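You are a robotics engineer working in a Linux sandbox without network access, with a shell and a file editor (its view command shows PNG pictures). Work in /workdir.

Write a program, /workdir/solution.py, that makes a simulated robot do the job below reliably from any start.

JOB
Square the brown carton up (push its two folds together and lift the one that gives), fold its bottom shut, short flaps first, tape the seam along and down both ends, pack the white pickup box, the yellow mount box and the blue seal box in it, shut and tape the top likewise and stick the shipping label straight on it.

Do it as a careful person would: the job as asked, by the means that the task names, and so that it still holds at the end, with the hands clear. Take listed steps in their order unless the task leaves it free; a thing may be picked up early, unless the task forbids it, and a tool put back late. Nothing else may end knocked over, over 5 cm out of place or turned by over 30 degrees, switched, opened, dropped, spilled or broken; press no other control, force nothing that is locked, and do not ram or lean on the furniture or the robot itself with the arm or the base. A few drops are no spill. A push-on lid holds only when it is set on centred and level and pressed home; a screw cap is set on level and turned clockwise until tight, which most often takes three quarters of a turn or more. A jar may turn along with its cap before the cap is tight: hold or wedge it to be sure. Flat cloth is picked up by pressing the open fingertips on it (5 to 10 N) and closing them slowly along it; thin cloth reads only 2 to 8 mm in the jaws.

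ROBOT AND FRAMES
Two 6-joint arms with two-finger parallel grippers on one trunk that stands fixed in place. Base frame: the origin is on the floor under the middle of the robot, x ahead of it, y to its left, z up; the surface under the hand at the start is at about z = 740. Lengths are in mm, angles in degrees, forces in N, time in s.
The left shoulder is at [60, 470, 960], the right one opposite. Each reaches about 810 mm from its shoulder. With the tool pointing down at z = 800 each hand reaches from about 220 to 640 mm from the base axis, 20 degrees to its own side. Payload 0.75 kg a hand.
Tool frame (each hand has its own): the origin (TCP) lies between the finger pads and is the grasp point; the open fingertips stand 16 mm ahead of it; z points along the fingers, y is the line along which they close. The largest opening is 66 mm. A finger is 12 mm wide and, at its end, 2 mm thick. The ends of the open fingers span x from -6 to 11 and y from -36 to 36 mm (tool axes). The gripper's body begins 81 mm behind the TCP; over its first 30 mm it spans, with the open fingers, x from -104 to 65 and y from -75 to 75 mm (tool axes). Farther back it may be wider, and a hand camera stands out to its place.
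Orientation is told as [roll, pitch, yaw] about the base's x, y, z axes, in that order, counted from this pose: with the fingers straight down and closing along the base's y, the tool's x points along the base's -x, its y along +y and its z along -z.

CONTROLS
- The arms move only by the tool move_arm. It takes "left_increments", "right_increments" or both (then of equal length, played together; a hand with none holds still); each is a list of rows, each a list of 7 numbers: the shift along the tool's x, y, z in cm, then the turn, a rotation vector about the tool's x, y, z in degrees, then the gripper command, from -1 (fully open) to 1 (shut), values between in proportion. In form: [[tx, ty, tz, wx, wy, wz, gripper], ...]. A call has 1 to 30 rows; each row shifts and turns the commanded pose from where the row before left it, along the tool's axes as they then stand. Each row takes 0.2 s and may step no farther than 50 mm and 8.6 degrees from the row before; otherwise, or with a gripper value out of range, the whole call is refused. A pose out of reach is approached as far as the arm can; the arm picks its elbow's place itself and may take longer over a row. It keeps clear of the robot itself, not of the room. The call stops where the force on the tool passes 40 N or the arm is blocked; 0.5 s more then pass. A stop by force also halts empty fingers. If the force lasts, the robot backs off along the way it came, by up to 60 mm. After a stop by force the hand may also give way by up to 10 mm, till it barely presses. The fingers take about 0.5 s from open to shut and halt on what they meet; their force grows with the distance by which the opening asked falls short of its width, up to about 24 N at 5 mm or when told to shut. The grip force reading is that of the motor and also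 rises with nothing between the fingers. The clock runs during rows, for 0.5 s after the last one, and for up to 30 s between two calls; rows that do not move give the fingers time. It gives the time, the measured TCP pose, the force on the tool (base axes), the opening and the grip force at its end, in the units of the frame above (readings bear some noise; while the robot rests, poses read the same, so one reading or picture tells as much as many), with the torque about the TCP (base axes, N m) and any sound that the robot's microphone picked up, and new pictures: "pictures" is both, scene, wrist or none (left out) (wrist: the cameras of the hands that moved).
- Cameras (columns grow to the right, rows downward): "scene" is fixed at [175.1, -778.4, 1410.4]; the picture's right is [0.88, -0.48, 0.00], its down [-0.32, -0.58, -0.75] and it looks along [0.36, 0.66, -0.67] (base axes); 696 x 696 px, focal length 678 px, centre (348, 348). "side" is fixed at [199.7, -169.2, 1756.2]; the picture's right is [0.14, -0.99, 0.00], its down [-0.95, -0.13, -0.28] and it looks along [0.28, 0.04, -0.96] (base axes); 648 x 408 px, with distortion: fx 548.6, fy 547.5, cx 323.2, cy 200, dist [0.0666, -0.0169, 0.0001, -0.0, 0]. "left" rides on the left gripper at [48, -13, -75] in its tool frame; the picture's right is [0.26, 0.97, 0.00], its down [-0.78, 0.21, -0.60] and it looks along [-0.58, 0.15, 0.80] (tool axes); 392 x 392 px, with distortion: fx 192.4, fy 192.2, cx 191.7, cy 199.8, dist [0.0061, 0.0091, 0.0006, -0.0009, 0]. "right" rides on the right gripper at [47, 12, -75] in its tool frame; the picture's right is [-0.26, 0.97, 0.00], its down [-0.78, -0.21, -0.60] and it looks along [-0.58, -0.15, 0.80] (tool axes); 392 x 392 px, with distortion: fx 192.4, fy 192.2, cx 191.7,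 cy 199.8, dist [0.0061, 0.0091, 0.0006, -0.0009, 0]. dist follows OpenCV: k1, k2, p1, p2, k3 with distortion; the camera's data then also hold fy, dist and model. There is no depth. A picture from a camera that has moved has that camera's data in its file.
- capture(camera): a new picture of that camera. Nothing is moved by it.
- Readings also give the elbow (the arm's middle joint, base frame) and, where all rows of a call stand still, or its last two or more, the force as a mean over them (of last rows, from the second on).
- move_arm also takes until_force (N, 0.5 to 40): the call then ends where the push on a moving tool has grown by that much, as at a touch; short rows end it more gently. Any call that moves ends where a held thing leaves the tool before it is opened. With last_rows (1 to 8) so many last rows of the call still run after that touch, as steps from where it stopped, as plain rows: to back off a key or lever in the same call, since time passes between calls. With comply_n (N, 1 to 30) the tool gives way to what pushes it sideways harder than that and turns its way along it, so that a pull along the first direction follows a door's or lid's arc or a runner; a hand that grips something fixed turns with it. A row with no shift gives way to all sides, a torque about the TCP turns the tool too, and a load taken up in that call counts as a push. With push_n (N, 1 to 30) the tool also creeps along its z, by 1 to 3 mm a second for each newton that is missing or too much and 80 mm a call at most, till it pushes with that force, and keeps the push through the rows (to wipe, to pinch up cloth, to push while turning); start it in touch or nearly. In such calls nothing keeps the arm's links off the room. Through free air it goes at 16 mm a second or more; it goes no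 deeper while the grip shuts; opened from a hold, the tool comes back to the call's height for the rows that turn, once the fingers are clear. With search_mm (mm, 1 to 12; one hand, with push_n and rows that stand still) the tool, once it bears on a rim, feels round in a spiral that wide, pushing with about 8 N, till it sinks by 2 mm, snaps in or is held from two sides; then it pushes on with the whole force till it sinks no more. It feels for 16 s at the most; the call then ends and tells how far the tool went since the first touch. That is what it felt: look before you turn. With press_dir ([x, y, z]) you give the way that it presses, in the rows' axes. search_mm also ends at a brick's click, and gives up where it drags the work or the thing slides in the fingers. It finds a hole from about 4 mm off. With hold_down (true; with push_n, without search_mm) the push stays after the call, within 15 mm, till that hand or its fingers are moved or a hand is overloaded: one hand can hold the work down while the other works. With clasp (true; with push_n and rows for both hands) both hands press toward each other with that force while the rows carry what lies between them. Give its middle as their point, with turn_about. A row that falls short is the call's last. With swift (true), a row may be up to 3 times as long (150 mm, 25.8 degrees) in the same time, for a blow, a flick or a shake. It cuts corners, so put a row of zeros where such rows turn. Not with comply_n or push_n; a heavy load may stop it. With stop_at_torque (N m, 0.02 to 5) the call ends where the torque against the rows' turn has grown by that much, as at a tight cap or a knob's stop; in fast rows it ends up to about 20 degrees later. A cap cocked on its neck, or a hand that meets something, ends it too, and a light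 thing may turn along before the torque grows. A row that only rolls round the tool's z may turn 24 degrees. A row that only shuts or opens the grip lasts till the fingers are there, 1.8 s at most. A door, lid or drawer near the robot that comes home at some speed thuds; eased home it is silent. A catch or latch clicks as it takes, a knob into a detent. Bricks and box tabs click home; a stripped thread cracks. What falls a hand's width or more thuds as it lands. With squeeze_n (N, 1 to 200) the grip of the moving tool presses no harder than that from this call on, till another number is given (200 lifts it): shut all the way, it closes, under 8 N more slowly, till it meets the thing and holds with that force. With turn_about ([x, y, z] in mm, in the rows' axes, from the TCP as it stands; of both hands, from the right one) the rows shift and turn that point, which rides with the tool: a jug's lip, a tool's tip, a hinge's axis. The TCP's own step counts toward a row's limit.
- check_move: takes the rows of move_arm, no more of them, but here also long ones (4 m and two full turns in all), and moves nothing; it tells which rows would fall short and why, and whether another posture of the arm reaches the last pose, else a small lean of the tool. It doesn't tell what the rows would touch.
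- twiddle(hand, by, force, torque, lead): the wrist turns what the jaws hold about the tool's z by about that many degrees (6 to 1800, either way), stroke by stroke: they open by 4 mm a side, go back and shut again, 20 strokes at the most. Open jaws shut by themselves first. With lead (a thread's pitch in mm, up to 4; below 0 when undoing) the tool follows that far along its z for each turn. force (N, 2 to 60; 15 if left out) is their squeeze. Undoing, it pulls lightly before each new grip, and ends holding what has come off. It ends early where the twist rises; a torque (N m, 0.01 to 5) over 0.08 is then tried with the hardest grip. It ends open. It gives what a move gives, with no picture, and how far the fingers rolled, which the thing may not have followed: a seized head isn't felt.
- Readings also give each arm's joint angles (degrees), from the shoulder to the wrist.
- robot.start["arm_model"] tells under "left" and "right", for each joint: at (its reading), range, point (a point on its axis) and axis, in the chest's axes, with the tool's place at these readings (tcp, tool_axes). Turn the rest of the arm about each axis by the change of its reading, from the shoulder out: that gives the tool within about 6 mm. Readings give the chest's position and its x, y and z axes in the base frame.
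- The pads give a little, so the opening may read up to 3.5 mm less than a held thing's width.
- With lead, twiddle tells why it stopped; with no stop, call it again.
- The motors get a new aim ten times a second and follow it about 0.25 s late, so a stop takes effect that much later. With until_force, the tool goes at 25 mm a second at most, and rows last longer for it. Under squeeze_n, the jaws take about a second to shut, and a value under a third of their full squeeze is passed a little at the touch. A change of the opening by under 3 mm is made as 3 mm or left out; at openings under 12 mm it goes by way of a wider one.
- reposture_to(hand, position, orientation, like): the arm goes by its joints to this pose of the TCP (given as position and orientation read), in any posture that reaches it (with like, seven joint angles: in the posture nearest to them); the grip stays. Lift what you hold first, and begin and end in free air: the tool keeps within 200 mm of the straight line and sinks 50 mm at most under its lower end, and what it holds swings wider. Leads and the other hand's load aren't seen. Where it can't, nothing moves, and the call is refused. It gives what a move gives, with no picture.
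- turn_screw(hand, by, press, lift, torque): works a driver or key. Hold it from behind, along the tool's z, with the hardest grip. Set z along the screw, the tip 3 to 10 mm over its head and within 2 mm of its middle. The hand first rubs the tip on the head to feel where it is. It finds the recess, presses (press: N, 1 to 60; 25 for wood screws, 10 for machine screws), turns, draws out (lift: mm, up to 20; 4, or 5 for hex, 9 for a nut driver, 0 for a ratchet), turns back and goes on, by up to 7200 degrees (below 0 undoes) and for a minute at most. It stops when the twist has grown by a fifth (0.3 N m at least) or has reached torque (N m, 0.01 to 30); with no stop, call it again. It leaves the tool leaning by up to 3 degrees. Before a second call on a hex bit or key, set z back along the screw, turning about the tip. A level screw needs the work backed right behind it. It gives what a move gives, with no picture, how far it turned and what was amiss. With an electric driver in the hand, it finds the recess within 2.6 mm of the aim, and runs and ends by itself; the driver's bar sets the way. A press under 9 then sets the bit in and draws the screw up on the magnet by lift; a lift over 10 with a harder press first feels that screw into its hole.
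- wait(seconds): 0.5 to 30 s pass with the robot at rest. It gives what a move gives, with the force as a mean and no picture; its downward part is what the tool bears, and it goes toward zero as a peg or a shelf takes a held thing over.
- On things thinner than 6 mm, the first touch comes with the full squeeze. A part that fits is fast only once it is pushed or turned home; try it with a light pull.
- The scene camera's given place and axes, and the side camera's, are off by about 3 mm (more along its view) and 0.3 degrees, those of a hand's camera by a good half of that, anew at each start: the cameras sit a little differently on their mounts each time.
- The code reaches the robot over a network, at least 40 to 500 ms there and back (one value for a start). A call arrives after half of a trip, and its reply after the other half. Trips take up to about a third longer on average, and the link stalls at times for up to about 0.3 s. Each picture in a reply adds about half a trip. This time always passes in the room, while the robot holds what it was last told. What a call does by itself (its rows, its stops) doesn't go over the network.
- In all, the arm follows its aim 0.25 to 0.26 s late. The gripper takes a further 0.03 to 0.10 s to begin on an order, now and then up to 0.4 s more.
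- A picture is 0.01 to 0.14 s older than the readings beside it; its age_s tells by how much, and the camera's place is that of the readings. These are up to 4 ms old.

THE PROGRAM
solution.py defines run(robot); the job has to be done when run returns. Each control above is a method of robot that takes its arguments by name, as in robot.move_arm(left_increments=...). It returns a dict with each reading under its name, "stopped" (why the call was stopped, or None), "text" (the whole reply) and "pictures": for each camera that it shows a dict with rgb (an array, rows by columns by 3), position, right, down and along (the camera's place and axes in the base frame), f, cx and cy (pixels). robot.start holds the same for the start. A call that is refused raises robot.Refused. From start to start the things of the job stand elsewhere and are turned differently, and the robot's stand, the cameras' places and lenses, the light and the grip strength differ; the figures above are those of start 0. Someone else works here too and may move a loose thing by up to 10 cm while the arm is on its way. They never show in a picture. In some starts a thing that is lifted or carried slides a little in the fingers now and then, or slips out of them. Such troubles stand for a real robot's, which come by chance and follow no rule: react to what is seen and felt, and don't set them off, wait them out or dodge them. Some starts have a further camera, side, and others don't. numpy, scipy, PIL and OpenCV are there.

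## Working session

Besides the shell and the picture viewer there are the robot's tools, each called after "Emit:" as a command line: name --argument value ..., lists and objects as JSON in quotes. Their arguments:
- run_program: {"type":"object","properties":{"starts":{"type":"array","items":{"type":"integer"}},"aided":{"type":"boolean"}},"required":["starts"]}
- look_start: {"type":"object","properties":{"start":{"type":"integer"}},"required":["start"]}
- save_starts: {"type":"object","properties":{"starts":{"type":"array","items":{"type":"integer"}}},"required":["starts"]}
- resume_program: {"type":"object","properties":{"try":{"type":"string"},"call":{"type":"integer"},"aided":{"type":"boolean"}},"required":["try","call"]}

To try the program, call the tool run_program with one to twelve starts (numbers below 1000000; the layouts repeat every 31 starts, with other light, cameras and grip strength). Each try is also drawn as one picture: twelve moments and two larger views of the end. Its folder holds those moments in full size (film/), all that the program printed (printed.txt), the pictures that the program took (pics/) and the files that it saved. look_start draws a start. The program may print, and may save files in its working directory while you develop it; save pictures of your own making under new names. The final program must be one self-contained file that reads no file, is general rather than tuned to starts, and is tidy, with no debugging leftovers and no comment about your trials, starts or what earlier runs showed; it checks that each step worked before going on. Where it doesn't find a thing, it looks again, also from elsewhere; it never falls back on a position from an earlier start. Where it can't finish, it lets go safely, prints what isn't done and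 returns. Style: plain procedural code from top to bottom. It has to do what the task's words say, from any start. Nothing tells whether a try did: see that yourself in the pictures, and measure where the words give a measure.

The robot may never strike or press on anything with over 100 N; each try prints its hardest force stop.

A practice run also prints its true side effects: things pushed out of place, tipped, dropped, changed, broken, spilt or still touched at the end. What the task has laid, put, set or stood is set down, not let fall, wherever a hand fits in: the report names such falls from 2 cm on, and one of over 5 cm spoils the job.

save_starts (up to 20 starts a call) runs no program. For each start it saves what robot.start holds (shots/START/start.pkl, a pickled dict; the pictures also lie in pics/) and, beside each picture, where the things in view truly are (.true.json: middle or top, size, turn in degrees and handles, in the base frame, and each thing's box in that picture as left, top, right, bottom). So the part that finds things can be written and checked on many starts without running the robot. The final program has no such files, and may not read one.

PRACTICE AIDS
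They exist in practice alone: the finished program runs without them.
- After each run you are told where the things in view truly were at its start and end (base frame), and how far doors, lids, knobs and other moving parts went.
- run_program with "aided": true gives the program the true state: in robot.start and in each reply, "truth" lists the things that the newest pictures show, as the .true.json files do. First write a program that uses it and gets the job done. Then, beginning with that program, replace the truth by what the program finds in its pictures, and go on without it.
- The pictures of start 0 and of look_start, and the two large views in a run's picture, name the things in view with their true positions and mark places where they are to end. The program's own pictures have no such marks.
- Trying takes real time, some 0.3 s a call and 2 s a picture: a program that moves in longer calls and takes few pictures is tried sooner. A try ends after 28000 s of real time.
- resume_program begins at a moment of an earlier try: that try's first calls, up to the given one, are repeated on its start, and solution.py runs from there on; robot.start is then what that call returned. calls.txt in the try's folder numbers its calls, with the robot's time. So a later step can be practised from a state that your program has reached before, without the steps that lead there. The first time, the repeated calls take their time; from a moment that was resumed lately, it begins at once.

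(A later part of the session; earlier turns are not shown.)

Emit:
run_program --starts '[262,263,264,265,266,267,268,269,270,271,272,273]'

```text
start 262: the program ran to its end; ended at 2001 s after 1031 calls; force stops 0; side effects: none; picture: runs/103_start262/film.png
truly, at the start (base frame, mm): brown carton middle [404.0, -140.0, 742.0], turned -81.0 degrees; white pickup box middle [309.0, -471.0, 757.0], turned 161.0 degrees; brown carton inside top [360.0, -147.0, 818.0], turned -81.0 degrees; yellow mount box middle [356.0, 219.0, 760.0], turned 136.0 degrees; blue seal box middle [317.0, 65.0, 755.0], turned 16.0 degrees; shipping label middle [482.0, -496.0, 815.0], turned -120.0 degrees; brown carton left wall middle [398.0, -105.0, 748.0], turned to 2.0 degrees (shut 90.0, open 0.0); brown carton left bottom flap middle [314.0, -118.0, 748.0], turned to 0.0 degrees (shut 90.0, open 0.0); brown carton left top flap middle [482.0, -92.0, 748.0], turned to 0.0 degrees (shut 90.0, open 0.0); brown carton front bottom flap middle [316.0, -154.0, 742.0], turned to 0.0 degrees (shut 90.0, open 0.0); brown carton front top flap middle [492.0, -126.0, 742.0], turned to 0.0 degrees (shut 90.0, open 0.0); red tape gun middle [503.0, 197.0, 769.0], turned -82.0 degrees; brown carton back bottom flap middle [339.0, -302.0, 751.0], turned to 0.0 degrees (shut 90.0, open 0.0); brown carton right bottom flap middle [349.0, -336.0, 744.0], turned to -0.0 degrees (shut 90.0, open 0.0); brown carton back wall middle [427.0, -288.0, 751.0], turned to 178.0 degrees (shut 90.0, open 0.0); brown carton right wall middle [433.0, -323.0, 744.0], turned to 2.0 degrees (shut 90.0, open 0.0)
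truly, at the end (base frame, mm): brown carton middle [461.0, -110.0, 792.0], turned -92.0 degrees; white pickup box middle [352.0, -152.0, 764.0], turned -91.0 degrees; brown carton inside top [385.0, -108.0, 748.0], turned -92.0 degrees; yellow mount box middle [415.0, -164.0, 767.0], turned 88.0 degrees; blue seal box middle [388.0, -51.0, 762.0], turned 178.0 degrees; shipping label middle [352.0, -117.0, 845.0], turned -2.0 degrees; brown carton right top flap middle [381.0, -185.0, 839.0], turned to 89.9 degrees (shut 90.0, open 0.0); label feeder middle [505.0, -509.0, 777.0], turned -120.0 degrees; brown carton right wall middle [381.0, -223.0, 792.0], turned to 87.4 degrees (shut 90.0, open 0.0)
truly, parts that move: brown carton left wall turns from 90 (shut) to 0 (open) degrees: 2 at the start, 2 to 135 on the way, 87.4 at the end; brown carton left bottom flap turns from 90 (shut) to 0 (open) degrees: 0 at the start, -1.1 to 102.1 on the way, 89.7 at the end; brown carton left top flap turns from 90 (shut) to 0 (open) degrees: 0 at the start, -0.9 to 100.2 on the way, 89.9 at the end; brown carton front bottom flap turns from 90 (shut) to 0 (open) degrees: 0 at the start, -3.7 to 90.3 on the way, 90 at the end; brown carton front top flap turns from 90 (shut) to 0 (open) degrees: 0 at the start, -39.1 to 90.3 on the way, 90.2 at the end; brown carton back bottom flap turns from 90 (shut) to 0 (open) degrees: 0 at the start, -1.5 to 90.3 on the way, 90 at the end; brown carton right bottom flap turns from 90 (shut) to 0 (open) degrees: -0 at the start, -1.4 to 100.3 on the way, 89.7 at the end; brown carton back wall turns from 90 (shut) to 0 (open) degrees: 178 at the start, 45 to 178 on the way, 92.6 at the end
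Could not pack the boxes: the blue box slipped out of the left hand.
The carton is packed, taped and labelled.

start 263: the program ran to its end; ended at 2242 s after 925 calls; force stops 0; side effects: none; picture: runs/103_start263/film.png
truly, at the start (base frame, mm): brown carton middle [302.0, -67.0, 742.0], turned -95.0 degrees; white pickup box middle [278.0, -506.0, 757.0], turned -69.0 degrees; brown carton inside top [258.0, -63.0, 818.0], turned -95.0 degrees; yellow mount box middle [242.0, 258.0, 760.0], turned 99.0 degrees; blue seal box middle [313.0, 110.0, 755.0], turned -77.0 degrees; shipping label middle [395.0, -454.0, 815.0], turned -75.0 degrees; brown carton left wall middle [306.0, -32.0, 748.0], turned to 2.0 degrees (shut 90.0, open 0.0); brown carton left top flap middle [390.0, -40.0, 748.0], turned to 0.0 degrees (shut 90.0, open 0.0); label feeder middle [420.0, -447.0, 777.0], turned -75.0 degrees; brown carton front top flap middle [391.0, -75.0, 742.0], turned to 0.0 degrees (shut 90.0, open 0.0); brown carton left bottom flap middle [221.0, -24.0, 748.0], turned to 0.0 degrees (shut 90.0, open 0.0); brown carton right top flap middle [370.0, -259.0, 744.0], turned to -0.0 degrees (shut 90.0, open 0.0); brown carton back top flap middle [377.0, -224.0, 751.0], turned to 0.0 degrees (shut 90.0, open 0.0); brown carton front bottom flap middle [214.0, -58.0, 742.0], turned to 0.0 degrees (shut 90.0, open 0.0); brown carton back wall middle [288.0, -216.0, 751.0], turned to 178.0 degrees (shut 90.0, open 0.0); leaflet middle [646.0, -59.0, 873.0], turned -88.0 degrees
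truly, at the end (base frame, mm): brown carton middle [469.0, 7.0, 792.0], turned -93.0 degrees; white pickup box middle [358.0, -33.0, 764.0], turned 87.0 degrees; brown carton inside top [392.0, 10.0, 748.0], turned -93.0 degrees; yellow mount box middle [422.0, -46.0, 767.0], turned 90.0 degrees; blue seal box middle [395.0, 64.0, 762.0], turned -92.0 degrees; shipping label middle [363.0, 9.0, 845.0], turned -2.0 degrees; label feeder middle [420.0, -447.0, 777.0], turned -75.0 degrees; red tape gun middle [416.0, 323.0, 769.0], turned -75.0 degrees
truly, parts that move: brown carton left wall turns from 90 (shut) to 0 (open) degrees: 2 at the start, 2 to 135 on the way, 87.4 at the end; brown carton left top flap turns from 90 (shut) to 0 (open) degrees: 0 at the start, -0.5 to 100.2 on the way, 90 at the end; brown carton front top flap turns from 90 (shut) to 0 (open) degrees: 0 at the start, -37.8 to 90.3 on the way, 90.2 at the end; brown carton left bottom flap turns from 90 (shut) to 0 (open) degrees: 0 at the start, 0 to 100.9 on the way, 89.7 at the end; brown carton right top flap turns from 90 (shut) to 0 (open) degrees: -0 at the start, -1.1 to 100.1 on the way, 90 at the end; brown carton back top flap turns from 90 (shut) to 0 (open) degrees: 0 at the start, -31.7 to 90.3 on the way, 90.3 at the end; brown carton front bottom flap turns from 90 (shut) to 0 (open) degrees: 0 at the start, -4 to 90.3 on the way, 90 at the end; brown carton back wall turns from 90 (shut) to 0 (open) degrees: 178 at the start, 45 to 178 on the way, 92.6 at the end
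The carton is packed, taped and labelled.

start 264: the program ran to its end; ended at 495 s after 281 calls; force stops 0; side effects: none; picture: runs/103_start264/film.png
truly, at the start (base frame, mm): brown carton middle [485.0, -73.0, 742.0], turned -78.0 degrees; white pickup box middle [391.0, -503.0, 757.0], turned -72.0 degrees; brown carton inside top [441.0, -83.0, 818.0], turned -78.0 degrees; yellow mount box middle [398.0, 241.0, 760.0], turned -95.0 degrees; blue seal box middle [364.0, 99.0, 755.0], turned -164.0 degrees; shipping label middle [599.0, -443.0, 815.0], turned -75.0 degrees; brown carton left bottom flap middle [394.0, -57.0, 748.0], turned to 0.0 degrees (shut 90.0, open 0.0); brown carton left wall middle [477.0, -39.0, 748.0], turned to 2.0 degrees (shut 90.0, open 0.0); brown carton front bottom flap middle [398.0, -92.0, 742.0], turned to 0.0 degrees (shut 90.0, open 0.0); brown carton back bottom flap middle [430.0, -238.0, 751.0], turned to 0.0 degrees (shut 90.0, open 0.0); label feeder middle [624.0, -437.0, 777.0], turned -75.0 degrees; brown carton left top flap middle [560.0, -21.0, 748.0], turned to 0.0 degrees (shut 90.0, open 0.0); brown carton back wall middle [517.0, -220.0, 751.0], turned to 178.0 degrees (shut 90.0, open 0.0); brown carton front top flap middle [571.0, -54.0, 742.0], turned to 0.0 degrees (shut 90.0, open 0.0); red tape gun middle [556.0, 228.0, 769.0], turned -85.0 degrees; brown carton back top flap middle [603.0, -201.0, 751.0], turned to 0.0 degrees (shut 90.0, open 0.0)
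truly, at the end (base frame, mm): white pickup box middle [391.0, -503.0, 757.0], turned -72.0 degrees; brown carton inside top [373.0, -50.0, 818.0], turned -71.0 degrees; yellow mount box middle [372.0, 359.0, 760.0], turned -94.0 degrees; blue seal box middle [571.0, 435.0, 755.0], turned -118.0 degrees; shipping label middle [599.0, -443.0, 815.0], turned -75.0 degrees
truly, parts that move: brown carton left bottom flap turns from 90 (shut) to 0 (open) degrees: 0 at the start, 0 to 0 on the way, 0 at the end; brown carton left wall turns from 90 (shut) to 0 (open) degrees: 2 at the start, 2 to 2 on the way, 2 at the end; brown carton front bottom flap turns from 90 (shut) to 0 (open) degrees: 0 at the start, 0 to 0 on the way, 0 at the end; brown carton back bottom flap turns from 90 (shut) to 0 (open) degrees: 0 at the start, 0 to 0 on the way, 0 at the end; brown carton left top flap turns from 90 (shut) to 0 (open) degrees: 0 at the start, 0 to 0 on the way, 0 at the end; brown carton back wall turns from 90 (shut) to 0 (open) degrees: 178 at the start, 178 to 178 on the way, 178 at the end; brown carton front top flap turns from 90 (shut) to 0 (open) degrees: 0 at the start, 0 to 0 on the way, 0 at the end; brown carton back top flap turns from 90 (shut) to 0 (open) degrees: 0 at the start, 0 to 0 on the way, 0 at the end
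Could not square the carton up: the flat carton cannot be slid into place.
Could not square the carton up: the flat carton cannot be slid into place.
Could not square the carton up: the flat carton cannot be slid into place.
Could not square the carton up: the flat carton cannot be slid into place.
Not done: square the carton up, stand it bottom up, shut and tape its bottom, turn it over, pack the boxes, shut and tape its top, stick the label on, put the tape gun back, take the hands away.

start 265: the program ran to its end; ended at 2052 s after 981 calls; force stops 0; side effects: none; picture: runs/103_start265/film.png
truly, at the start (base frame, mm): brown carton middle [421.0, -64.0, 742.0], turned -65.0 degrees; white pickup box middle [322.0, -371.0, 757.0], turned -96.0 degrees; brown carton inside top [381.0, -83.0, 818.0], turned -65.0 degrees; yellow mount box middle [380.0, 226.0, 760.0], turned -128.0 degrees; blue seal box middle [306.0, 120.0, 755.0], turned -23.0 degrees; shipping label middle [552.0, -402.0, 815.0], turned -125.0 degrees; brown carton left wall middle [406.0, -32.0, 748.0], turned to 2.0 degrees (shut 90.0, open 0.0); label feeder middle [574.0, -417.0, 777.0], turned -125.0 degrees; brown carton left bottom flap middle [329.0, -69.0, 748.0], turned to 0.0 degrees (shut 90.0, open 0.0); brown carton left top flap middle [483.0, 4.0, 748.0], turned to 0.0 degrees (shut 90.0, open 0.0); brown carton front bottom flap middle [341.0, -102.0, 742.0], turned to 0.0 degrees (shut 90.0, open 0.0); brown carton back bottom flap middle [405.0, -238.0, 751.0], turned to 0.0 degrees (shut 90.0, open 0.0); brown carton front top flap middle [501.0, -26.0, 742.0], turned to 0.0 degrees (shut 90.0, open 0.0); brown carton back wall middle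 [485.0, -200.0, 751.0], turned to 178.0 degrees (shut 90.0, open 0.0); red tape gun middle [544.0, 280.0, 769.0], turned -86.0 degrees; brown carton back top flap middle [565.0, -162.0, 751.0], turned to 0.0 degrees (shut 90.0, open 0.0)
truly, at the end (base frame, mm): brown carton middle [472.0, 11.0, 792.0], turned -92.0 degrees; white pickup box middle [361.0, -24.0, 764.0], turned -93.0 degrees; brown carton inside top [395.0, 14.0, 748.0], turned -92.0 degrees; yellow mount box middle [423.0, -41.0, 767.0], turned -94.0 degrees; blue seal box middle [396.0, 69.0, 762.0], turned -92.0 degrees; shipping label middle [364.0, 11.0, 845.0], turned -2.0 degrees
truly, parts that move: brown carton left wall turns from 90 (shut) to 0 (open) degrees: 2 at the start, 2 to 135 on the way, 87.4 at the end; brown carton left bottom flap turns from 90 (shut) to 0 (open) degrees: 0 at the start, -0.2 to 101.6 on the way, 89.7 at the end; brown carton left top flap turns from 90 (shut) to 0 (open) degrees: 0 at the start, -0.4 to 101.1 on the way, 90 at the end; brown carton front bottom flap turns from 90 (shut) to 0 (open) degrees: 0 at the start, -3.8 to 90.4 on the way, 90 at the end; brown carton back bottom flap turns from 90 (shut) to 0 (open) degrees: 0 at the start, 0 to 90.3 on the way, 90 at the end; brown carton front top flap turns from 90 (shut) to 0 (open) degrees: 0 at the start, -38.3 to 90.3 on the way, 90.2 at the end; brown carton back wall turns from 90 (shut) to 0 (open) degrees: 178 at the start, 45 to 178 on the way, 92.6 at the end; brown carton back top flap turns from 90 (shut) to 0 (open) degrees: 0 at the start, -30.7 to 90.3 on the way, 90.3 at the end
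Taking it up again: the blue box slipped out of the left hand.
Taking it up again: the blue box slipped out of the left hand.
The carton is packed, taped and labelled.

start 266: the program ran to its end; ended at 2030 s after 967 calls; force stops 0; side effects: none; picture: runs/103_start266/film.png
truly, at the start (base frame, mm): brown carton middle [345.0, -29.0, 742.0], turned -75.0 degrees; white pickup box middle [321.0, -395.0, 757.0], turned -105.0 degrees; brown carton inside top [302.0, -40.0, 818.0], turned -75.0 degrees; yellow mount box middle [346.0, 365.0, 760.0], turned -126.0 degrees; blue seal box middle [357.0, 181.0, 755.0], turned -74.0 degrees; shipping label middle [413.0, -402.0, 815.0], turned -85.0 degrees; brown carton back wall middle [384.0, -174.0, 751.0], turned to 178.0 degrees (shut 90.0, open 0.0); brown carton back bottom flap middle [298.0, -197.0, 751.0], turned to 0.0 degrees (shut 90.0, open 0.0); brown carton right wall middle [393.0, -208.0, 744.0], turned to 2.0 degrees (shut 90.0, open 0.0); brown carton right bottom flap middle [310.0, -230.0, 744.0], turned to -0.0 degrees (shut 90.0, open 0.0); brown carton back top flap middle [470.0, -151.0, 751.0], turned to 0.0 degrees (shut 90.0, open 0.0); label feeder middle [438.0, -400.0, 777.0], turned -85.0 degrees; brown carton left wall middle [337.0, 5.0, 748.0], turned to 2.0 degrees (shut 90.0, open 0.0); brown carton left bottom flap middle [254.0, -17.0, 748.0], turned to 0.0 degrees (shut 90.0, open 0.0); brown carton front bottom flap middle [260.0, -52.0, 742.0], turned to 0.0 degrees (shut 90.0, open 0.0); brown carton left top flap middle [419.0, 27.0, 748.0], turned to 0.0 degrees (shut 90.0, open 0.0)
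truly, at the end (base frame, mm): brown carton middle [464.0, -49.0, 792.0], turned -91.0 degrees; white pickup box middle [353.0, -95.0, 764.0], turned 89.0 degrees; brown carton inside top [387.0, -47.0, 748.0], turned -91.0 degrees; yellow mount box middle [419.0, -102.0, 767.0], turned -91.0 degrees; blue seal box middle [391.0, 6.0, 762.0], turned 179.0 degrees; shipping label middle [352.0, -49.0, 845.0], turned -1.0 degrees; label feeder middle [438.0, -400.0, 777.0], turned -85.0 degrees
truly, parts that move: brown carton back wall turns from 90 (shut) to 0 (open) degrees: 178 at the start, 45 to 178 on the way, 92.6 at the end; brown carton back bottom flap turns from 90 (shut) to 0 (open) degrees: 0 at the start, 0 to 90.3 on the way, 90 at the end; brown carton right wall turns from 90 (shut) to 0 (open) degrees: 2 at the start, 2 to 135 on the way, 87.4 at the end; brown carton right bottom flap turns from 90 (shut) to 0 (open) degrees: -0 at the start, -0 to 103.6 on the way, 89.7 at the end; brown carton back top flap turns from 90 (shut) to 0 (open) degrees: 0 at the start, -34.4 to 90.3 on the way, 90.3 at the end; brown carton left wall turns from 90 (shut) to 0 (open) degrees: 2 at the start, 2 to 135 on the way, 87.4 at the end; brown carton left bottom flap turns from 90 (shut) to 0 (open) degrees: 0 at the start, -0.3 to 102.6 on the way, 89.7 at the end; brown carton front bottom flap turns from 90 (shut) to 0 (open) degrees: 0 at the start, -4 to 90.4 on the way, 90 at the end
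The carton is packed, taped and labelled.

start 267: the program ran to its end; ended at 1762 s after 944 calls; force stops 0; side effects: none; picture: runs/103_start267/film.png
truly, at the start (base frame, mm): white pickup box middle [404.0, -515.0, 757.0], turned -95.0 degrees; brown carton inside top [425.0, -136.0, 818.0], turned -92.0 degrees; yellow mount box middle [388.0, 218.0, 760.0], turned 142.0 degrees; blue seal box middle [374.0, 72.0, 755.0], turned -106.0 degrees; shipping label middle [555.0, -465.0, 815.0], turned -88.0 degrees; brown carton left bottom flap middle [386.0, -100.0, 748.0], turned to 0.0 degrees (shut 90.0, open 0.0); brown carton front bottom flap middle [381.0, -135.0, 742.0], turned to 0.0 degrees (shut 90.0, open 0.0); brown carton left wall middle [471.0, -103.0, 748.0], turned to 2.0 degrees (shut 90.0, open 0.0); brown carton back bottom flap middle [375.0, -285.0, 751.0], turned to 0.0 degrees (shut 90.0, open 0.0); brown carton right bottom flap middle [378.0, -320.0, 744.0], turned to -0.0 degrees (shut 90.0, open 0.0); brown carton back wall middle [464.0, -288.0, 751.0], turned to 178.0 degrees (shut 90.0, open 0.0); brown carton right wall middle [463.0, -323.0, 744.0], turned to 2.0 degrees (shut 90.0, open 0.0); brown carton left top flap middle [556.0, -106.0, 748.0], turned to 0.0 degrees (shut 90.0, open 0.0); brown carton back top flap middle [553.0, -291.0, 751.0], turned to 0.0 degrees (shut 90.0, open 0.0); red tape gun middle [561.0, 227.0, 769.0], turned -80.0 degrees; label feeder middle [581.0, -465.0, 777.0], turned -88.0 degrees
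truly, at the end (base frame, mm): brown carton middle [468.0, 7.0, 792.0], turned -94.0 degrees; white pickup box middle [355.0, -30.0, 764.0], turned 86.0 degrees; brown carton inside top [392.0, 11.0, 748.0], turned -94.0 degrees; yellow mount box middle [424.0, -43.0, 767.0], turned -90.0 degrees; blue seal box middle [396.0, 69.0, 762.0], turned 177.0 degrees; shipping label middle [360.0, 8.0, 845.0], turned -4.0 degrees
truly, parts that move: brown carton left bottom flap turns from 90 (shut) to 0 (open) degrees: 0 at the start, -0.7 to 104.1 on the way, 89.7 at the end; brown carton front bottom flap turns from 90 (shut) to 0 (open) degrees: 0 at the start, -4.3 to 90.3 on the way, 90 at the end; brown carton left wall turns from 90 (shut) to 0 (open) degrees: 2 at the start, 2 to 135 on the way, 87.4 at the end; brown carton back bottom flap turns from 90 (shut) to 0 (open) degrees: 0 at the start, 0 to 90.3 on the way, 90 at the end; brown carton right bottom flap turns from 90 (shut) to 0 (open) degrees: -0 at the start, -1.2 to 102.6 on the way, 89.7 at the end; brown carton back wall turns from 90 (shut) to 0 (open) degrees: 178 at the start, 45 to 178 on the way, 92.6 at the end; brown carton right wall turns from 90 (shut) to 0 (open) degrees: 2 at the start, 2 to 135 on the way, 87.4 at the end; brown carton left top flap turns from 90 (shut) to 0 (open) degrees: 0 at the start, -1.5 to 100.3 on the way, 90 at the end
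The carton is packed, taped and labelled.

start 268: the program ran to its end; ended at 1944 s after 938 calls; force stops 0; side effects: none; picture: runs/103_start268/film.png
truly, at the start (base frame, mm): brown carton middle [325.0, -45.0, 742.0], turned -74.0 degrees; white pickup box middle [343.0, -509.0, 757.0], turned 0.0 degrees; brown carton inside top [283.0, -57.0, 818.0], turned -74.0 degrees; yellow mount box middle [245.0, 324.0, 760.0], turned 91.0 degrees; blue seal box middle [241.0, 217.0, 755.0], turned 30.0 degrees; shipping label middle [366.0, -390.0, 815.0], turned -77.0 degrees; label feeder middle [391.0, -384.0, 777.0], turned -77.0 degrees; brown carton back wall middle [367.0, -189.0, 751.0], turned to 178.0 degrees (shut 90.0, open 0.0); brown carton left top flap middle [397.0, 12.0, 748.0], turned to 0.0 degrees (shut 90.0, open 0.0); brown carton left wall middle [316.0, -11.0, 748.0], turned to 2.0 degrees (shut 90.0, open 0.0); brown carton back bottom flap middle [281.0, -213.0, 751.0], turned to 0.0 degrees (shut 90.0, open 0.0); brown carton back top flap middle [452.0, -165.0, 751.0], turned to 0.0 degrees (shut 90.0, open 0.0); brown carton front top flap middle [411.0, -20.0, 742.0], turned to 0.0 degrees (shut 90.0, open 0.0); brown carton left bottom flap middle [234.0, -35.0, 748.0], turned to 0.0 degrees (shut 90.0, open 0.0); brown carton front bottom flap middle [240.0, -69.0, 742.0], turned to 0.0 degrees (shut 90.0, open 0.0); red tape gun middle [456.0, 269.0, 769.0], turned -78.0 degrees
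truly, at the end (base frame, mm): brown carton middle [466.0, -43.0, 792.0], turned -91.0 degrees; white pickup box middle [356.0, -80.0, 764.0], turned 88.0 degrees; brown carton inside top [390.0, -42.0, 748.0], turned -91.0 degrees; yellow mount box middle [420.0, -95.0, 767.0], turned -92.0 degrees; blue seal box middle [391.0, 14.0, 762.0], turned -91.0 degrees; shipping label middle [358.0, -43.0, 845.0], turned -1.0 degrees; label feeder middle [390.0, -385.0, 777.0], turned -77.0 degrees
truly, parts that move: brown carton back wall turns from 90 (shut) to 0 (open) degrees: 178 at the start, 45 to 178 on the way, 92.5 at the end; brown carton left top flap turns from 90 (shut) to 0 (open) degrees: 0 at the start, -0.3 to 100.3 on the way, 90 at the end; brown carton left wall turns from 90 (shut) to 0 (open) degrees: 2 at the start, 2 to 135 on the way, 87.5 at the end; brown carton back bottom flap turns from 90 (shut) to 0 (open) degrees: 0 at the start, 0 to 90.3 on the way, 90 at the end; brown carton back top flap turns from 90 (shut) to 0 (open) degrees: 0 at the start, -30.1 to 90.3 on the way, 90.3 at the end; brown carton front top flap turns from 90 (shut) to 0 (open) degrees: 0 at the start, -39.7 to 90.3 on the way, 90.2 at the end; brown carton left bottom flap turns from 90 (shut) to 0 (open) degrees: 0 at the start, 0 to 102.7 on the way, 89.7 at the end; brown carton front bottom flap turns from 90 (shut) to 0 (open) degrees: 0 at the start, -3.3 to 90.3 on the way, 90 at the end
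The carton is packed, taped and labelled.

start 269: the program ran to its end; ended at 2098 s after 1065 calls; force stops 0; side effects: none; picture: runs/103_start269/film.png
truly, at the start (base frame, mm): white pickup box middle [295.0, -518.0, 757.0], turned -58.0 degrees; brown carton inside top [448.0, -173.0, 818.0], turned -179.0 degrees; yellow mount box middle [284.0, 25.0, 760.0], turned 2.0 degrees; blue seal box middle [277.0, 211.0, 755.0], turned 98.0 degrees; shipping label middle [390.0, -450.0, 815.0], turned -90.0 degrees; brown carton back bottom flap middle [297.0, -132.0, 751.0], turned to 0.0 degrees (shut 90.0, open 0.0); brown carton front bottom flap middle [447.0, -129.0, 742.0], turned to 0.0 degrees (shut 90.0, open 0.0); brown carton back wall middle [299.0, -221.0, 751.0], turned to 178.0 degrees (shut 90.0, open 0.0); red tape gun middle [424.0, 231.0, 769.0], turned -80.0 degrees; brown carton left bottom flap middle [482.0, -132.0, 748.0], turned to 0.0 degrees (shut 90.0, open 0.0); brown carton back top flap middle [301.0, -310.0, 751.0], turned to 0.0 degrees (shut 90.0, open 0.0); label feeder middle [416.0, -450.0, 777.0], turned -90.0 degrees; brown carton right top flap middle [266.0, -307.0, 744.0], turned to -0.0 degrees (shut 90.0, open 0.0); brown carton left wall middle [484.0, -217.0, 748.0], turned to 2.0 degrees (shut 90.0, open 0.0); brown carton front top flap middle [451.0, -306.0, 742.0], turned to 0.0 degrees (shut 90.0, open 0.0); brown carton left top flap middle [486.0, -302.0, 748.0], turned to 0.0 degrees (shut 90.0, open 0.0)
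truly, at the end (base frame, mm): brown carton middle [456.0, -107.0, 792.0], turned -90.0 degrees; white pickup box middle [346.0, -152.0, 764.0], turned -90.0 degrees; brown carton inside top [380.0, -107.0, 748.0], turned -90.0 degrees; yellow mount box middle [412.0, -159.0, 767.0], turned 89.0 degrees; blue seal box middle [380.0, -54.0, 762.0], turned -90.0 degrees; shipping label middle [349.0, -108.0, 845.0], turned 0.0 degrees; label feeder middle [416.0, -450.0, 777.0], turned -90.0 degrees; brown carton right top flap middle [378.0, -184.0, 839.0], turned to 90.0 degrees (shut 90.0, open 0.0); brown carton right wall middle [379.0, -222.0, 792.0], turned to 87.4 degrees (shut 90.0, open 0.0)
truly, parts that move: brown carton back bottom flap turns from 90 (shut) to 0 (open) degrees: 0 at the start, 0 to 90.3 on the way, 90 at the end; brown carton front bottom flap turns from 90 (shut) to 0 (open) degrees: 0 at the start, -4 to 90.3 on the way, 90 at the end; brown carton back wall turns from 90 (shut) to 0 (open) degrees: 178 at the start, 45 to 178 on the way, 92.6 at the end; brown carton left bottom flap turns from 90 (shut) to 0 (open) degrees: 0 at the start, 0 to 104.1 on the way, 89.7 at the end; brown carton back top flap turns from 90 (shut) to 0 (open) degrees: 0 at the start, -32.5 to 90.3 on the way, 90.3 at the end; brown carton right top flap turns from 90 (shut) to 0 (open) degrees: -0 at the start, -0.1 to 101.1 on the way, 90 at the end; brown carton left wall turns from 90 (shut) to 0 (open) degrees: 2 at the start, 2 to 135 on the way, 87.4 at the end; brown carton front top flap turns from 90 (shut) to 0 (open) degrees: 0 at the start, -40.4 to 90.3 on the way, 90.2 at the end
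Could not pack the boxes: the yellow box slipped out of the left hand.
The carton is packed, taped and labelled.

start 270: the program ran to its end; ended at 2143 s after 980 calls; force stops 0; side effects: none; picture: runs/103_start270/film.png
truly, at the start (base frame, mm): brown carton middle [379.0, -60.0, 742.0], turned -81.0 degrees; white pickup box middle [508.0, -560.0, 757.0], turned 161.0 degrees; brown carton inside top [335.0, -67.0, 818.0], turned -81.0 degrees; yellow mount box middle [357.0, 274.0, 760.0], turned -64.0 degrees; blue seal box middle [370.0, 150.0, 755.0], turned 146.0 degrees; shipping label middle [485.0, -411.0, 815.0], turned -94.0 degrees; brown carton back bottom flap middle [313.0, -222.0, 751.0], turned to 0.0 degrees (shut 90.0, open 0.0); brown carton back wall middle [401.0, -208.0, 751.0], turned to 178.0 degrees (shut 90.0, open 0.0); brown carton left bottom flap middle [290.0, -38.0, 748.0], turned to 0.0 degrees (shut 90.0, open 0.0); brown carton left wall middle [374.0, -25.0, 748.0], turned to 2.0 degrees (shut 90.0, open 0.0); brown carton back top flap middle [489.0, -195.0, 751.0], turned to 0.0 degrees (shut 90.0, open 0.0); brown carton front bottom flap middle [291.0, -73.0, 742.0], turned to 0.0 degrees (shut 90.0, open 0.0); brown carton left top flap middle [458.0, -13.0, 748.0], turned to 0.0 degrees (shut 90.0, open 0.0); label feeder middle [511.0, -413.0, 777.0], turned -94.0 degrees; brown carton front top flap middle [467.0, -47.0, 742.0], turned to 0.0 degrees (shut 90.0, open 0.0); red tape gun middle [518.0, 256.0, 769.0], turned -86.0 degrees
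truly, at the end (base frame, mm): brown carton middle [463.0, -47.0, 792.0], turned -92.0 degrees; white pickup box middle [352.0, -87.0, 764.0], turned -92.0 degrees; brown carton inside top [386.0, -44.0, 748.0], turned -92.0 degrees; yellow mount box middle [419.0, -99.0, 767.0], turned 88.0 degrees; blue seal box middle [390.0, 12.0, 762.0], turned -92.0 degrees; shipping label middle [353.0, -47.0, 845.0], turned -2.0 degrees; label feeder middle [511.0, -413.0, 777.0], turned -94.0 degrees
truly, parts that move: brown carton back bottom flap turns from 90 (shut) to 0 (open) degrees: 0 at the start, 0 to 90.3 on the way, 90 at the end; brown carton back wall turns from 90 (shut) to 0 (open) degrees: 178 at the start, 45 to 178 on the way, 92.6 at the end; brown carton left bottom flap turns from 90 (shut) to 0 (open) degrees: 0 at the start, 0 to 100.4 on the way, 89.7 at the end; brown carton left wall turns from 90 (shut) to 0 (open) degrees: 2 at the start, 2 to 135 on the way, 87.4 at the end; brown carton back top flap turns from 90 (shut) to 0 (open) degrees: 0 at the start, -33.5 to 90.3 on the way, 90.3 at the end; brown carton front bottom flap turns from 90 (shut) to 0 (open) degrees: 0 at the start, -3.9 to 90.3 on the way, 90 at the end; brown carton left top flap turns from 90 (shut) to 0 (open) degrees: 0 at the start, -0.1 to 100.4 on the way, 90 at the end; brown carton front top flap turns from 90 (shut) to 0 (open) degrees: 0 at the start, -38.3 to 90.3 on the way, 90.2 at the end
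The carton is packed, taped and labelled.

start 271: the program ran to its end; ended at 2004 s after 918 calls; force stops 0; side effects: none; picture: runs/103_start271/film.png
truly, at the start (base frame, mm): brown carton middle [472.0, -4.0, 742.0], turned -112.0 degrees; white pickup box middle [386.0, -423.0, 757.0], turned -34.0 degrees; brown carton inside top [431.0, 12.0, 818.0], turned -112.0 degrees; yellow mount box middle [351.0, 438.0, 760.0], turned 174.0 degrees; blue seal box middle [350.0, 303.0, 755.0], turned -168.0 degrees; shipping label middle [605.0, -334.0, 815.0], turned -111.0 degrees; brown carton back bottom flap middle [334.0, -110.0, 751.0], turned to 0.0 degrees (shut 90.0, open 0.0); brown carton back wall middle [416.0, -143.0, 751.0], turned to 178.0 degrees (shut 90.0, open 0.0); brown carton back top flap middle [499.0, -176.0, 751.0], turned to 0.0 degrees (shut 90.0, open 0.0); brown carton left bottom flap middle [406.0, 60.0, 748.0], turned to 0.0 degrees (shut 90.0, open 0.0); brown carton front bottom flap middle [390.0, 29.0, 742.0], turned to 0.0 degrees (shut 90.0, open 0.0); brown carton left wall middle [485.0, 28.0, 748.0], turned to 2.0 degrees (shut 90.0, open 0.0); brown carton front top flap middle [555.0, -37.0, 742.0], turned to 0.0 degrees (shut 90.0, open 0.0); brown carton left top flap middle [564.0, -3.0, 748.0], turned to 0.0 degrees (shut 90.0, open 0.0); red tape gun middle [514.0, 346.0, 769.0], turned -99.0 degrees; label feeder middle [629.0, -343.0, 777.0], turned -111.0 degrees
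truly, at the end (base frame, mm): brown carton middle [466.0, 7.0, 792.0], turned -92.0 degrees; white pickup box middle [355.0, -34.0, 764.0], turned 87.0 degrees; brown carton inside top [390.0, 10.0, 748.0], turned -92.0 degrees; yellow mount box middle [425.0, -44.0, 767.0], turned -93.0 degrees; blue seal box middle [395.0, 63.0, 762.0], turned -1.0 degrees; shipping label middle [356.0, 10.0, 845.0], turned -2.0 degrees
truly, parts that move: brown carton back bottom flap turns from 90 (shut) to 0 (open) degrees: 0 at the start, 0 to 90.3 on the way, 90 at the end; brown carton back wall turns from 90 (shut) to 0 (open) degrees: 178 at the start, 45 to 178 on the way, 91 at the end; brown carton back top flap turns from 90 (shut) to 0 (open) degrees: 0 at the start, -34.2 to 90.3 on the way, 90.3 at the end; brown carton left bottom flap turns from 90 (shut) to 0 (open) degrees: 0 at the start, 0 to 103.8 on the way, 89.7 at the end; brown carton front bottom flap turns from 90 (shut) to 0 (open) degrees: 0 at the start, -3.7 to 90.3 on the way, 90 at the end; brown carton left wall turns from 90 (shut) to 0 (open) degrees: 2 at the start, 2 to 135 on the way, 89 at the end; brown carton front top flap turns from 90 (shut) to 0 (open) degrees: 0 at the start, -39.5 to 90.3 on the way, 90.2 at the end; brown carton left top flap turns from 90 (shut) to 0 (open) degrees: 0 at the start, -0.3 to 99.8 on the way, 90 at the end
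The carton is packed, taped and labelled.

start 272: the program ran to its end; ended at 2214 s after 997 calls; force stops 0; side effects: none; picture: runs/103_start272/film.png
truly, at the start (base frame, mm): brown carton middle [279.0, -100.0, 742.0], turned -84.0 degrees; white pickup box middle [292.0, -427.0, 757.0], turned -131.0 degrees; brown carton inside top [234.0, -105.0, 818.0], turned -84.0 degrees; yellow mount box middle [286.0, 255.0, 760.0], turned 59.0 degrees; blue seal box middle [253.0, 100.0, 755.0], turned -148.0 degrees; shipping label middle [494.0, -435.0, 815.0], turned -95.0 degrees; brown carton left top flap middle [359.0, -56.0, 748.0], turned to 0.0 degrees (shut 90.0, open 0.0); label feeder middle [520.0, -437.0, 777.0], turned -95.0 degrees; brown carton left wall middle [275.0, -65.0, 748.0], turned to 2.0 degrees (shut 90.0, open 0.0); brown carton front top flap middle [367.0, -90.0, 742.0], turned to 0.0 degrees (shut 90.0, open 0.0); brown carton right top flap middle [383.0, -275.0, 744.0], turned to -0.0 degrees (shut 90.0, open 0.0); brown carton left bottom flap middle [190.0, -74.0, 748.0], turned to 0.0 degrees (shut 90.0, open 0.0); brown carton right wall middle [299.0, -284.0, 744.0], turned to 2.0 degrees (shut 90.0, open 0.0); red tape gun middle [454.0, 227.0, 769.0], turned -86.0 degrees; brown carton back top flap middle [383.0, -239.0, 751.0], turned to 0.0 degrees (shut 90.0, open 0.0); brown carton front bottom flap middle [190.0, -110.0, 742.0], turned to 0.0 degrees (shut 90.0, open 0.0)
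truly, at the end (base frame, mm): brown carton middle [474.0, -105.0, 792.0], turned -90.0 degrees; white pickup box middle [364.0, -148.0, 764.0], turned -87.0 degrees; brown carton inside top [398.0, -106.0, 748.0], turned -90.0 degrees; yellow mount box middle [434.0, -160.0, 767.0], turned 93.0 degrees; blue seal box middle [398.0, -50.0, 762.0], turned -89.0 degrees; shipping label middle [361.0, -111.0, 845.0], turned 0.0 degrees; brown carton right top flap middle [396.0, -183.0, 839.0], turned to 89.9 degrees (shut 90.0, open 0.0); label feeder middle [520.0, -437.0, 777.0], turned -95.0 degrees; brown carton right wall middle [398.0, -221.0, 792.0], turned to 87.4 degrees (shut 90.0, open 0.0)
truly, parts that move: brown carton left top flap turns from 90 (shut) to 0 (open) degrees: 0 at the start, -0.4 to 99.5 on the way, 89.9 at the end; brown carton left wall turns from 90 (shut) to 0 (open) degrees: 2 at the start, 2 to 135 on the way, 87.4 at the end; brown carton front top flap turns from 90 (shut) to 0 (open) degrees: 0 at the start, -37.6 to 90.3 on the way, 90.2 at the end; brown carton right top flap turns from 90 (shut) to 0 (open) degrees: -0 at the start, -0.6 to 100.6 on the way, 89.9 at the end; brown carton left bottom flap turns from 90 (shut) to 0 (open) degrees: 0 at the start, -0.7 to 100.6 on the way, 89.7 at the end; brown carton right wall turns from 90 (shut) to 0 (open) degrees: 2 at the start, 2 to 135 on the way, 87.4 at the end; brown carton back top flap turns from 90 (shut) to 0 (open) degrees: 0 at the start, -33.1 to 90.3 on the way, 90.2 at the end; brown carton front bottom flap turns from 90 (shut) to 0 (open) degrees: 0 at the start, -4.1 to 90.3 on the way, 90 at the end
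The carton is packed, taped and labelled.

start 273: the program ran to its end; ended at 2301 s after 1143 calls; force stops 0; side effects: none; picture: runs/103_start273/film.png
truly, at the start (base frame, mm): brown carton middle [390.0, -167.0, 742.0], turned -71.0 degrees; white pickup box middle [315.0, -540.0, 757.0], turned -84.0 degrees; brown carton inside top [348.0, -181.0, 818.0], turned -71.0 degrees; yellow mount box middle [321.0, 192.0, 760.0], turned 78.0 degrees; blue seal box middle [393.0, 10.0, 755.0], turned -176.0 degrees; shipping label middle [543.0, -460.0, 815.0], turned -91.0 degrees; brown carton right bottom flap middle [370.0, -370.0, 744.0], turned to -0.0 degrees (shut 90.0, open 0.0); brown carton back bottom flap middle [355.0, -338.0, 751.0], turned to 0.0 degrees (shut 90.0, open 0.0); brown carton left wall middle [379.0, -134.0, 748.0], turned to 2.0 degrees (shut 90.0, open 0.0); brown carton left top flap middle [459.0, -106.0, 748.0], turned to 0.0 degrees (shut 90.0, open 0.0); brown carton left bottom flap middle [299.0, -161.0, 748.0], turned to 0.0 degrees (shut 90.0, open 0.0); brown carton back wall middle [439.0, -309.0, 751.0], turned to 178.0 degrees (shut 90.0, open 0.0); label feeder middle [569.0, -461.0, 777.0], turned -91.0 degrees; brown carton front top flap middle [474.0, -138.0, 742.0], turned to 0.0 degrees (shut 90.0, open 0.0); brown carton front bottom flap middle [306.0, -196.0, 742.0], turned to 0.0 degrees (shut 90.0, open 0.0); brown carton right top flap middle [531.0, -314.0, 744.0], turned to -0.0 degrees (shut 90.0, open 0.0)
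truly, at the end (base frame, mm): brown carton middle [469.0, -106.0, 792.0], turned -91.0 degrees; white pickup box middle [361.0, -149.0, 764.0], turned 88.0 degrees; brown carton inside top [392.0, -105.0, 748.0], turned -91.0 degrees; yellow mount box middle [425.0, -160.0, 767.0], turned -89.0 degrees; blue seal box middle [393.0, -48.0, 762.0], turned -91.0 degrees; shipping label middle [362.0, -109.0, 845.0], turned 0.0 degrees; brown carton right top flap middle [390.0, -182.0, 839.0], turned to 90.0 degrees (shut 90.0, open 0.0); brown carton right wall middle [391.0, -220.0, 792.0], turned to 87.4 degrees (shut 90.0, open 0.0)
truly, parts that move: brown carton right bottom flap turns from 90 (shut) to 0 (open) degrees: -0 at the start, -0 to 105.5 on the way, 89.7 at the end; brown carton back bottom flap turns from 90 (shut) to 0 (open) degrees: 0 at the start, -0.5 to 90.3 on the way, 90 at the end; brown carton left wall turns from 90 (shut) to 0 (open) degrees: 2 at the start, 2 to 135 on the way, 87.4 at the end; brown carton left top flap turns from 90 (shut) to 0 (open) degrees: 0 at the start, -0.4 to 100.5 on the way, 90 at the end; brown carton left bottom flap turns from 90 (shut) to 0 (open) degrees: 0 at the start, 0 to 101.6 on the way, 89.7 at the end; brown carton back wall turns from 90 (shut) to 0 (open) degrees: 178 at the start, 45 to 178 on the way, 92.6 at the end; brown carton front top flap turns from 90 (shut) to 0 (open) degrees: 0 at the start, -38 to 90.3 on the way, 90.2 at the end; brown carton front bottom flap turns from 90 (shut) to 0 (open) degrees: 0 at the start, -4 to 90.3 on the way, 90 at the end
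The carton is packed, taped and labelled.
```

View /workdir/runs/103_start264/film.png

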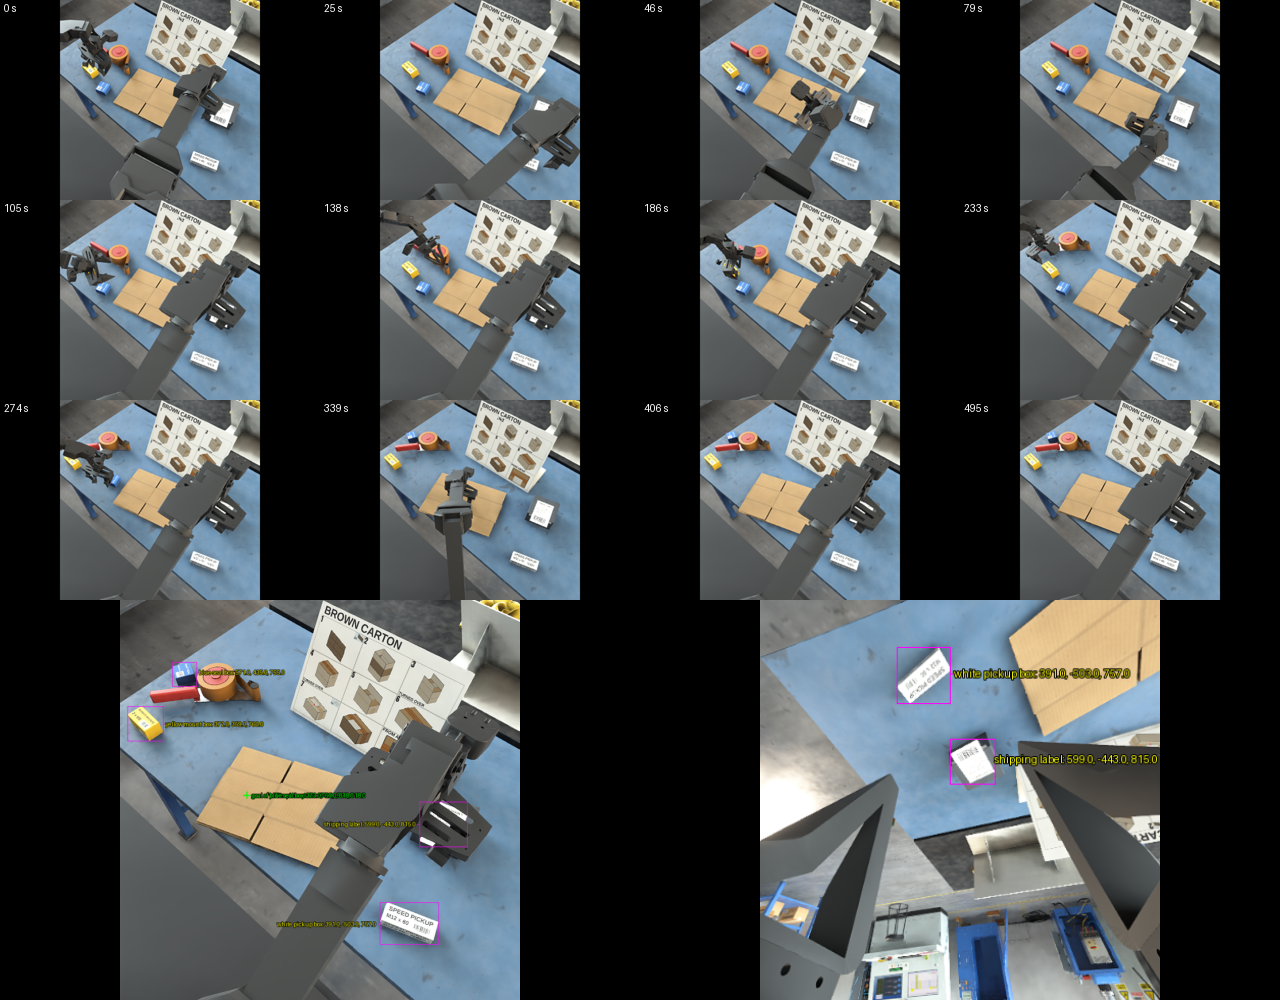

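```bash
cd /workdir; ls runs/103_start264; sed -n 1,12p runs/103_start264/calls.txt | cut -c1-200; awk '{print $1,$2,$3,$4,$5}' runs/103_start264/calls.txt | sed -n 165,281p | cut -c1-60 | paste - - - | column -t | cut -c1-200; cat dev/h.py | head -120
```

```text
calls.txt
film
film.png
pics
printed.txt
solution.py
1 2.1 s move_arm
2 2.9 s reposture_to
3 6.8 s move_arm
4 7.7 s reposture_to
5 7.9 s capture
6 9.9 s move_arm
7 10.7 s reposture_to
8 10.9 s capture
9 12.9 s move_arm
10 13.7 s reposture_to
11 13.9 s capture
12 16.3 s move_arm
# dev harness: taps the robot, logs, keeps views and truth, checkpoints
import os; os.environ['OMP_NUM_THREADS']=os.environ['OPENBLAS_NUM_THREADS']='1'
import sys,os,pickle,time,traceback,copy,glob,numpy as np,cv2
cv2.setNumThreads(1)
sys.path.insert(0,'/workdir/dev')
import prog as P, lay
from scipy.spatial.transform import Rotation as Rot
np.set_printoptions(suppress=True,precision=0,linewidth=250)
D=dict(calls=0,truth={},first={},views=[],log=[],clock=0.,tag='',last={},scene=set())
def fmt(x):
    if isinstance(x,(float,np.floating)): return '%.2f'%x if abs(x)<1.5 else '%.0f'%x
    if isinstance(x,(np.ndarray,tuple,list)): return '['+' '.join('%.0f'%v if not isinstance(v,str) else v for v in np.ravel(x))+']'
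    return str(x)
def log(*a):
    with open('log.txt','a') as f: f.write('%d %.0f '%(D['calls'],D['clock'])+' '.join(map(fmt,a))+'\n')
def _say(t):
    tb=sys.exc_info()[2]; log('SAY',t,str([(x.name,x.lineno) for x in traceback.extract_tb(tb) if x.name!='g'][1:]) if tb else '')
    if tb: scene('trouble')
P.say=_say
class Tap:
    def __init__(s,r): s.r=r; s.start=r.start; s.Refused=r.Refused; s.see(r.start)
    def see(s,r):
        D['clock']=r.get('clock',D['clock'])
        if r.get('truth') and (r.get('pictures') or not D['last']):
            D['last']={t['name']:t for t in r['truth']}; D['truth'].update(D['last'])
            if D['tag'] in('','find_things'):
                for k,t in D['last'].items(): D['first'].setdefault(k,t)
    def __getattr__(s,n):
        def f(**k):
            r=getattr(s.r,n)(**k); D['calls']+=1; s.see(r)
            D['log'].append((D['calls'],n,D['tag'],{a:b for a,b in r.items() if a not in('pictures','text','truth')},{s:a.sent.copy() for s,a in P.arms.items()}))
            if r.get('stopped'): log('STOP',r['stopped'][:100])
            if r.get('heard') and 'rip' not in str(r['heard']): log('heard',str(r['heard'])[:60])
            return r
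        return f
def true_carton(t=None):
    t=t or D['last']; X,Y,Z=np.eye(3); th=next((t['brown carton %s wall'%n]['now'] for n in('left','right') if 'brown carton %s wall'%n in t),87)
    e=np.array([P.cos(th),0,P.sin(th)]); n=np.array([-e[2],0,e[0]]); A=[];B=[]
    for k,m in {'front':-75*e-1.75*Z,'back':75*e+1.75*Z,'left':-110*X+1.75*n,'right':110*X-1.75*n}.items():
        w=t.get('brown carton' if k=='front' else f'brown carton {k} wall')
        if w: A.append(m); B.append(w['centre'])
        for end,s in(('bottom',-1),('top',1)):
            w=t.get(f'brown carton {k} {end} flap')
            if w and 'pivot' in w: A.append(m+s*Y*P.HINGE[k]); B.append(w['pivot'])
    if len(A)<3: return None,th
    A=np.array(A);B=np.array(B,float); R=Rot.align_vectors(B-B.mean(0),A-A.mean(0))[0].as_matrix(); return P.pose(B.mean(0)-R@A.mean(0),R),th
def carton_text():
    K,th=true_carton(); t=D['last']
    return 'true '+(fmt(P.place_of(K))+' z%.0f'%K[2,3] if K is not None else '')+' sk%.0f '%th+' '.join(n[13]+n.split()[3][0].upper()+'%.0f'%v['now'] for n,v in sorted(t.items(),key=lambda x:x[0].split()[::-1]) if 'flap' in n and 'now' in v and abs(v['now'])>1.5)
def scene(tag=''):
    p=P.world.robot.capture(camera='scene')['pictures']['scene']; cv2.imwrite('s%04d_%s.jpg'%(D['calls'],tag.replace(' ','_')),p['rgb'][...,::-1]); log('scene',tag,carton_text())
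def note(*a):
    if a[0]=='way' and a[1]>=1: return
    x=()
    if a[0]==P.CARTON: x=(carton_text(),)
    elif a[0] in lay.NAMES:
        F=lay.frame(D['truth'],a[0])
        if F is not None:
            e=a[1]-P.place_of(F); e[2]=P.wrap(e[2],360 if a[0]==P.GUN else 90 if 'blue' in a[0] else 180); x=('err',e)
    log(*a,*x)
    if a[0] in D['scene']: scene(a[0])
P.note=note
_snap=P.snapshot
def snapshot(side,*a,**k):
    v=_snap(side,*a,**k); w=P.SimpleNamespace(**{k:x for k,x in vars(v).items() if k not in('colour','red','green','blue','hidden')})
    w.truth=D['last']; w.tag=D['tag']; w.call=D['calls']; w.hold=getattr(P.arms[side],'hold',None); w.carton=copy.deepcopy(P.things.get(P.CARTON)); D['views'].append(w); return v
P.snapshot=snapshot
def state(): return dict(arms=P.arms,things=P.things,mounting=P.mounting,world={k:v for k,v in vars(P.world).items() if k!='robot'},calls=D['calls'],truth=D['truth'],first=D['first'])
def wrapf(name):
    f=getattr(P,name)
    def g(*a,**k):
        old,D['tag']=D['tag'],name; log('>>',name,*[x for x in a if isinstance(x,str)]); pickle.dump(state(),open('ck%d.pkl'%D['calls'],'wb'))
        try: return f(*a,**k)
        finally: D['tag']=old
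    setattr(P,name,g); P.STEPS[:]=[(s[0],g if s[1] is f else s[1],*s[2:]) for s in P.STEPS]
for n in 'find_things make_room pick put drag push_folds_together overbend stand_up swing fold_short_flaps start_back_flap shut_long_flaps run_tape tip_over spread_long_flaps pack stick_label put_gun_back free_hands search tape_is_whole hold_shut_carton peel_label lay_label lies_inside move_away slide_free'.split():
    if hasattr(P,n): wrapf(n)
def restore(robot,run,call):
    d=pickle.load(open(glob.glob(f'/workdir/runs/{run}*')[0]+f'/ck{call}.pkl','rb'))
    P.arms.update(d['arms']); P.things.update(d['things']); P.mounting.update(d['mounting']); vars(P.world).update(doubtful=[],packing=None,flaws=[],label='on its feeder'); vars(P.world).update(d['world']); P.world.robot=robot
    for a in P.arms.values(): vars(a).setdefault('least',-1)
    if P.CARTON in P.things: vars(P.things[P.CARTON]).setdefault('others',[])
    D.update(calls=call,truth=d['truth'],first=d['first'],tag='resumed')
def steps(a,b=None):
    for s in P.STEPS[a:b]:
        if not P.accomplish(*s): log('GAVE UP',s[0]); return
def guard(f):
    def run(robot):
        t=time.time(); r=Tap(robot)
        try: f(r)
        except Exception as e:
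            tb=traceback.extract_tb(sys.exc_info()[2]); log('ERROR',str([(x.name,x.lineno) for x in tb[1:] if x.name!='g']),repr(e))
            try: scene('error')
            except Exception: pass
        log('end, real %.0f s, cpu %.0f'%(time.time()-t,time.process_time())); pickle.dump(dict(state(),views=D['views'],log=D['log']),open('data.pkl','wb'))
    return run
def true_roller():
    """true roller place, lean and roll in the seam's frame (aided, takes a scene picture)"""
    r=P.world.robot.capture(camera='scene'); t={x['name']:x for x in r['truth']}; g=t.get('red tape gun')
    if not g: return ('unseen',)
    K=true_carton(t)[0]; S=P.seam_frame() ; c,h=P.apply(P.inverse(S),[g['centre'],g['handles'][0]])
    G=(P.inverse(S)@P.tool_now('left')@P.arms['left'].hold)[:3,:3]; C,H=np.array([0,0,29.]),np.array([-93,-20,29.])
    zt=P.unit(G[:,2]*(1,1,0))*P.sin(g['tilt'])+P.Z*P.cos(g['tilt'])
    R=Rot.align_vectors([P.unit(h-c),zt],[P.unit(H-C),P.Z],[5,1])[0].as_matrix()
    return 'TRUE',c+R@(P.ROLLER-C),'l%.0f'%P.bearing((-R[2,0],-R[0,0])),'tilt',g['tilt'],'o%.1f'%P.arms['left'].opening,'K',(P.apply(P.inverse(S),K[:3,3])[:2] if K is not None else '')
def watch_roller():
    def n(*a):
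        if a[0]=='roller': log('r',a[2],a[4][:9],*true_roller())
        else: note(*a)
    P.note=nbash: column: command not found
```

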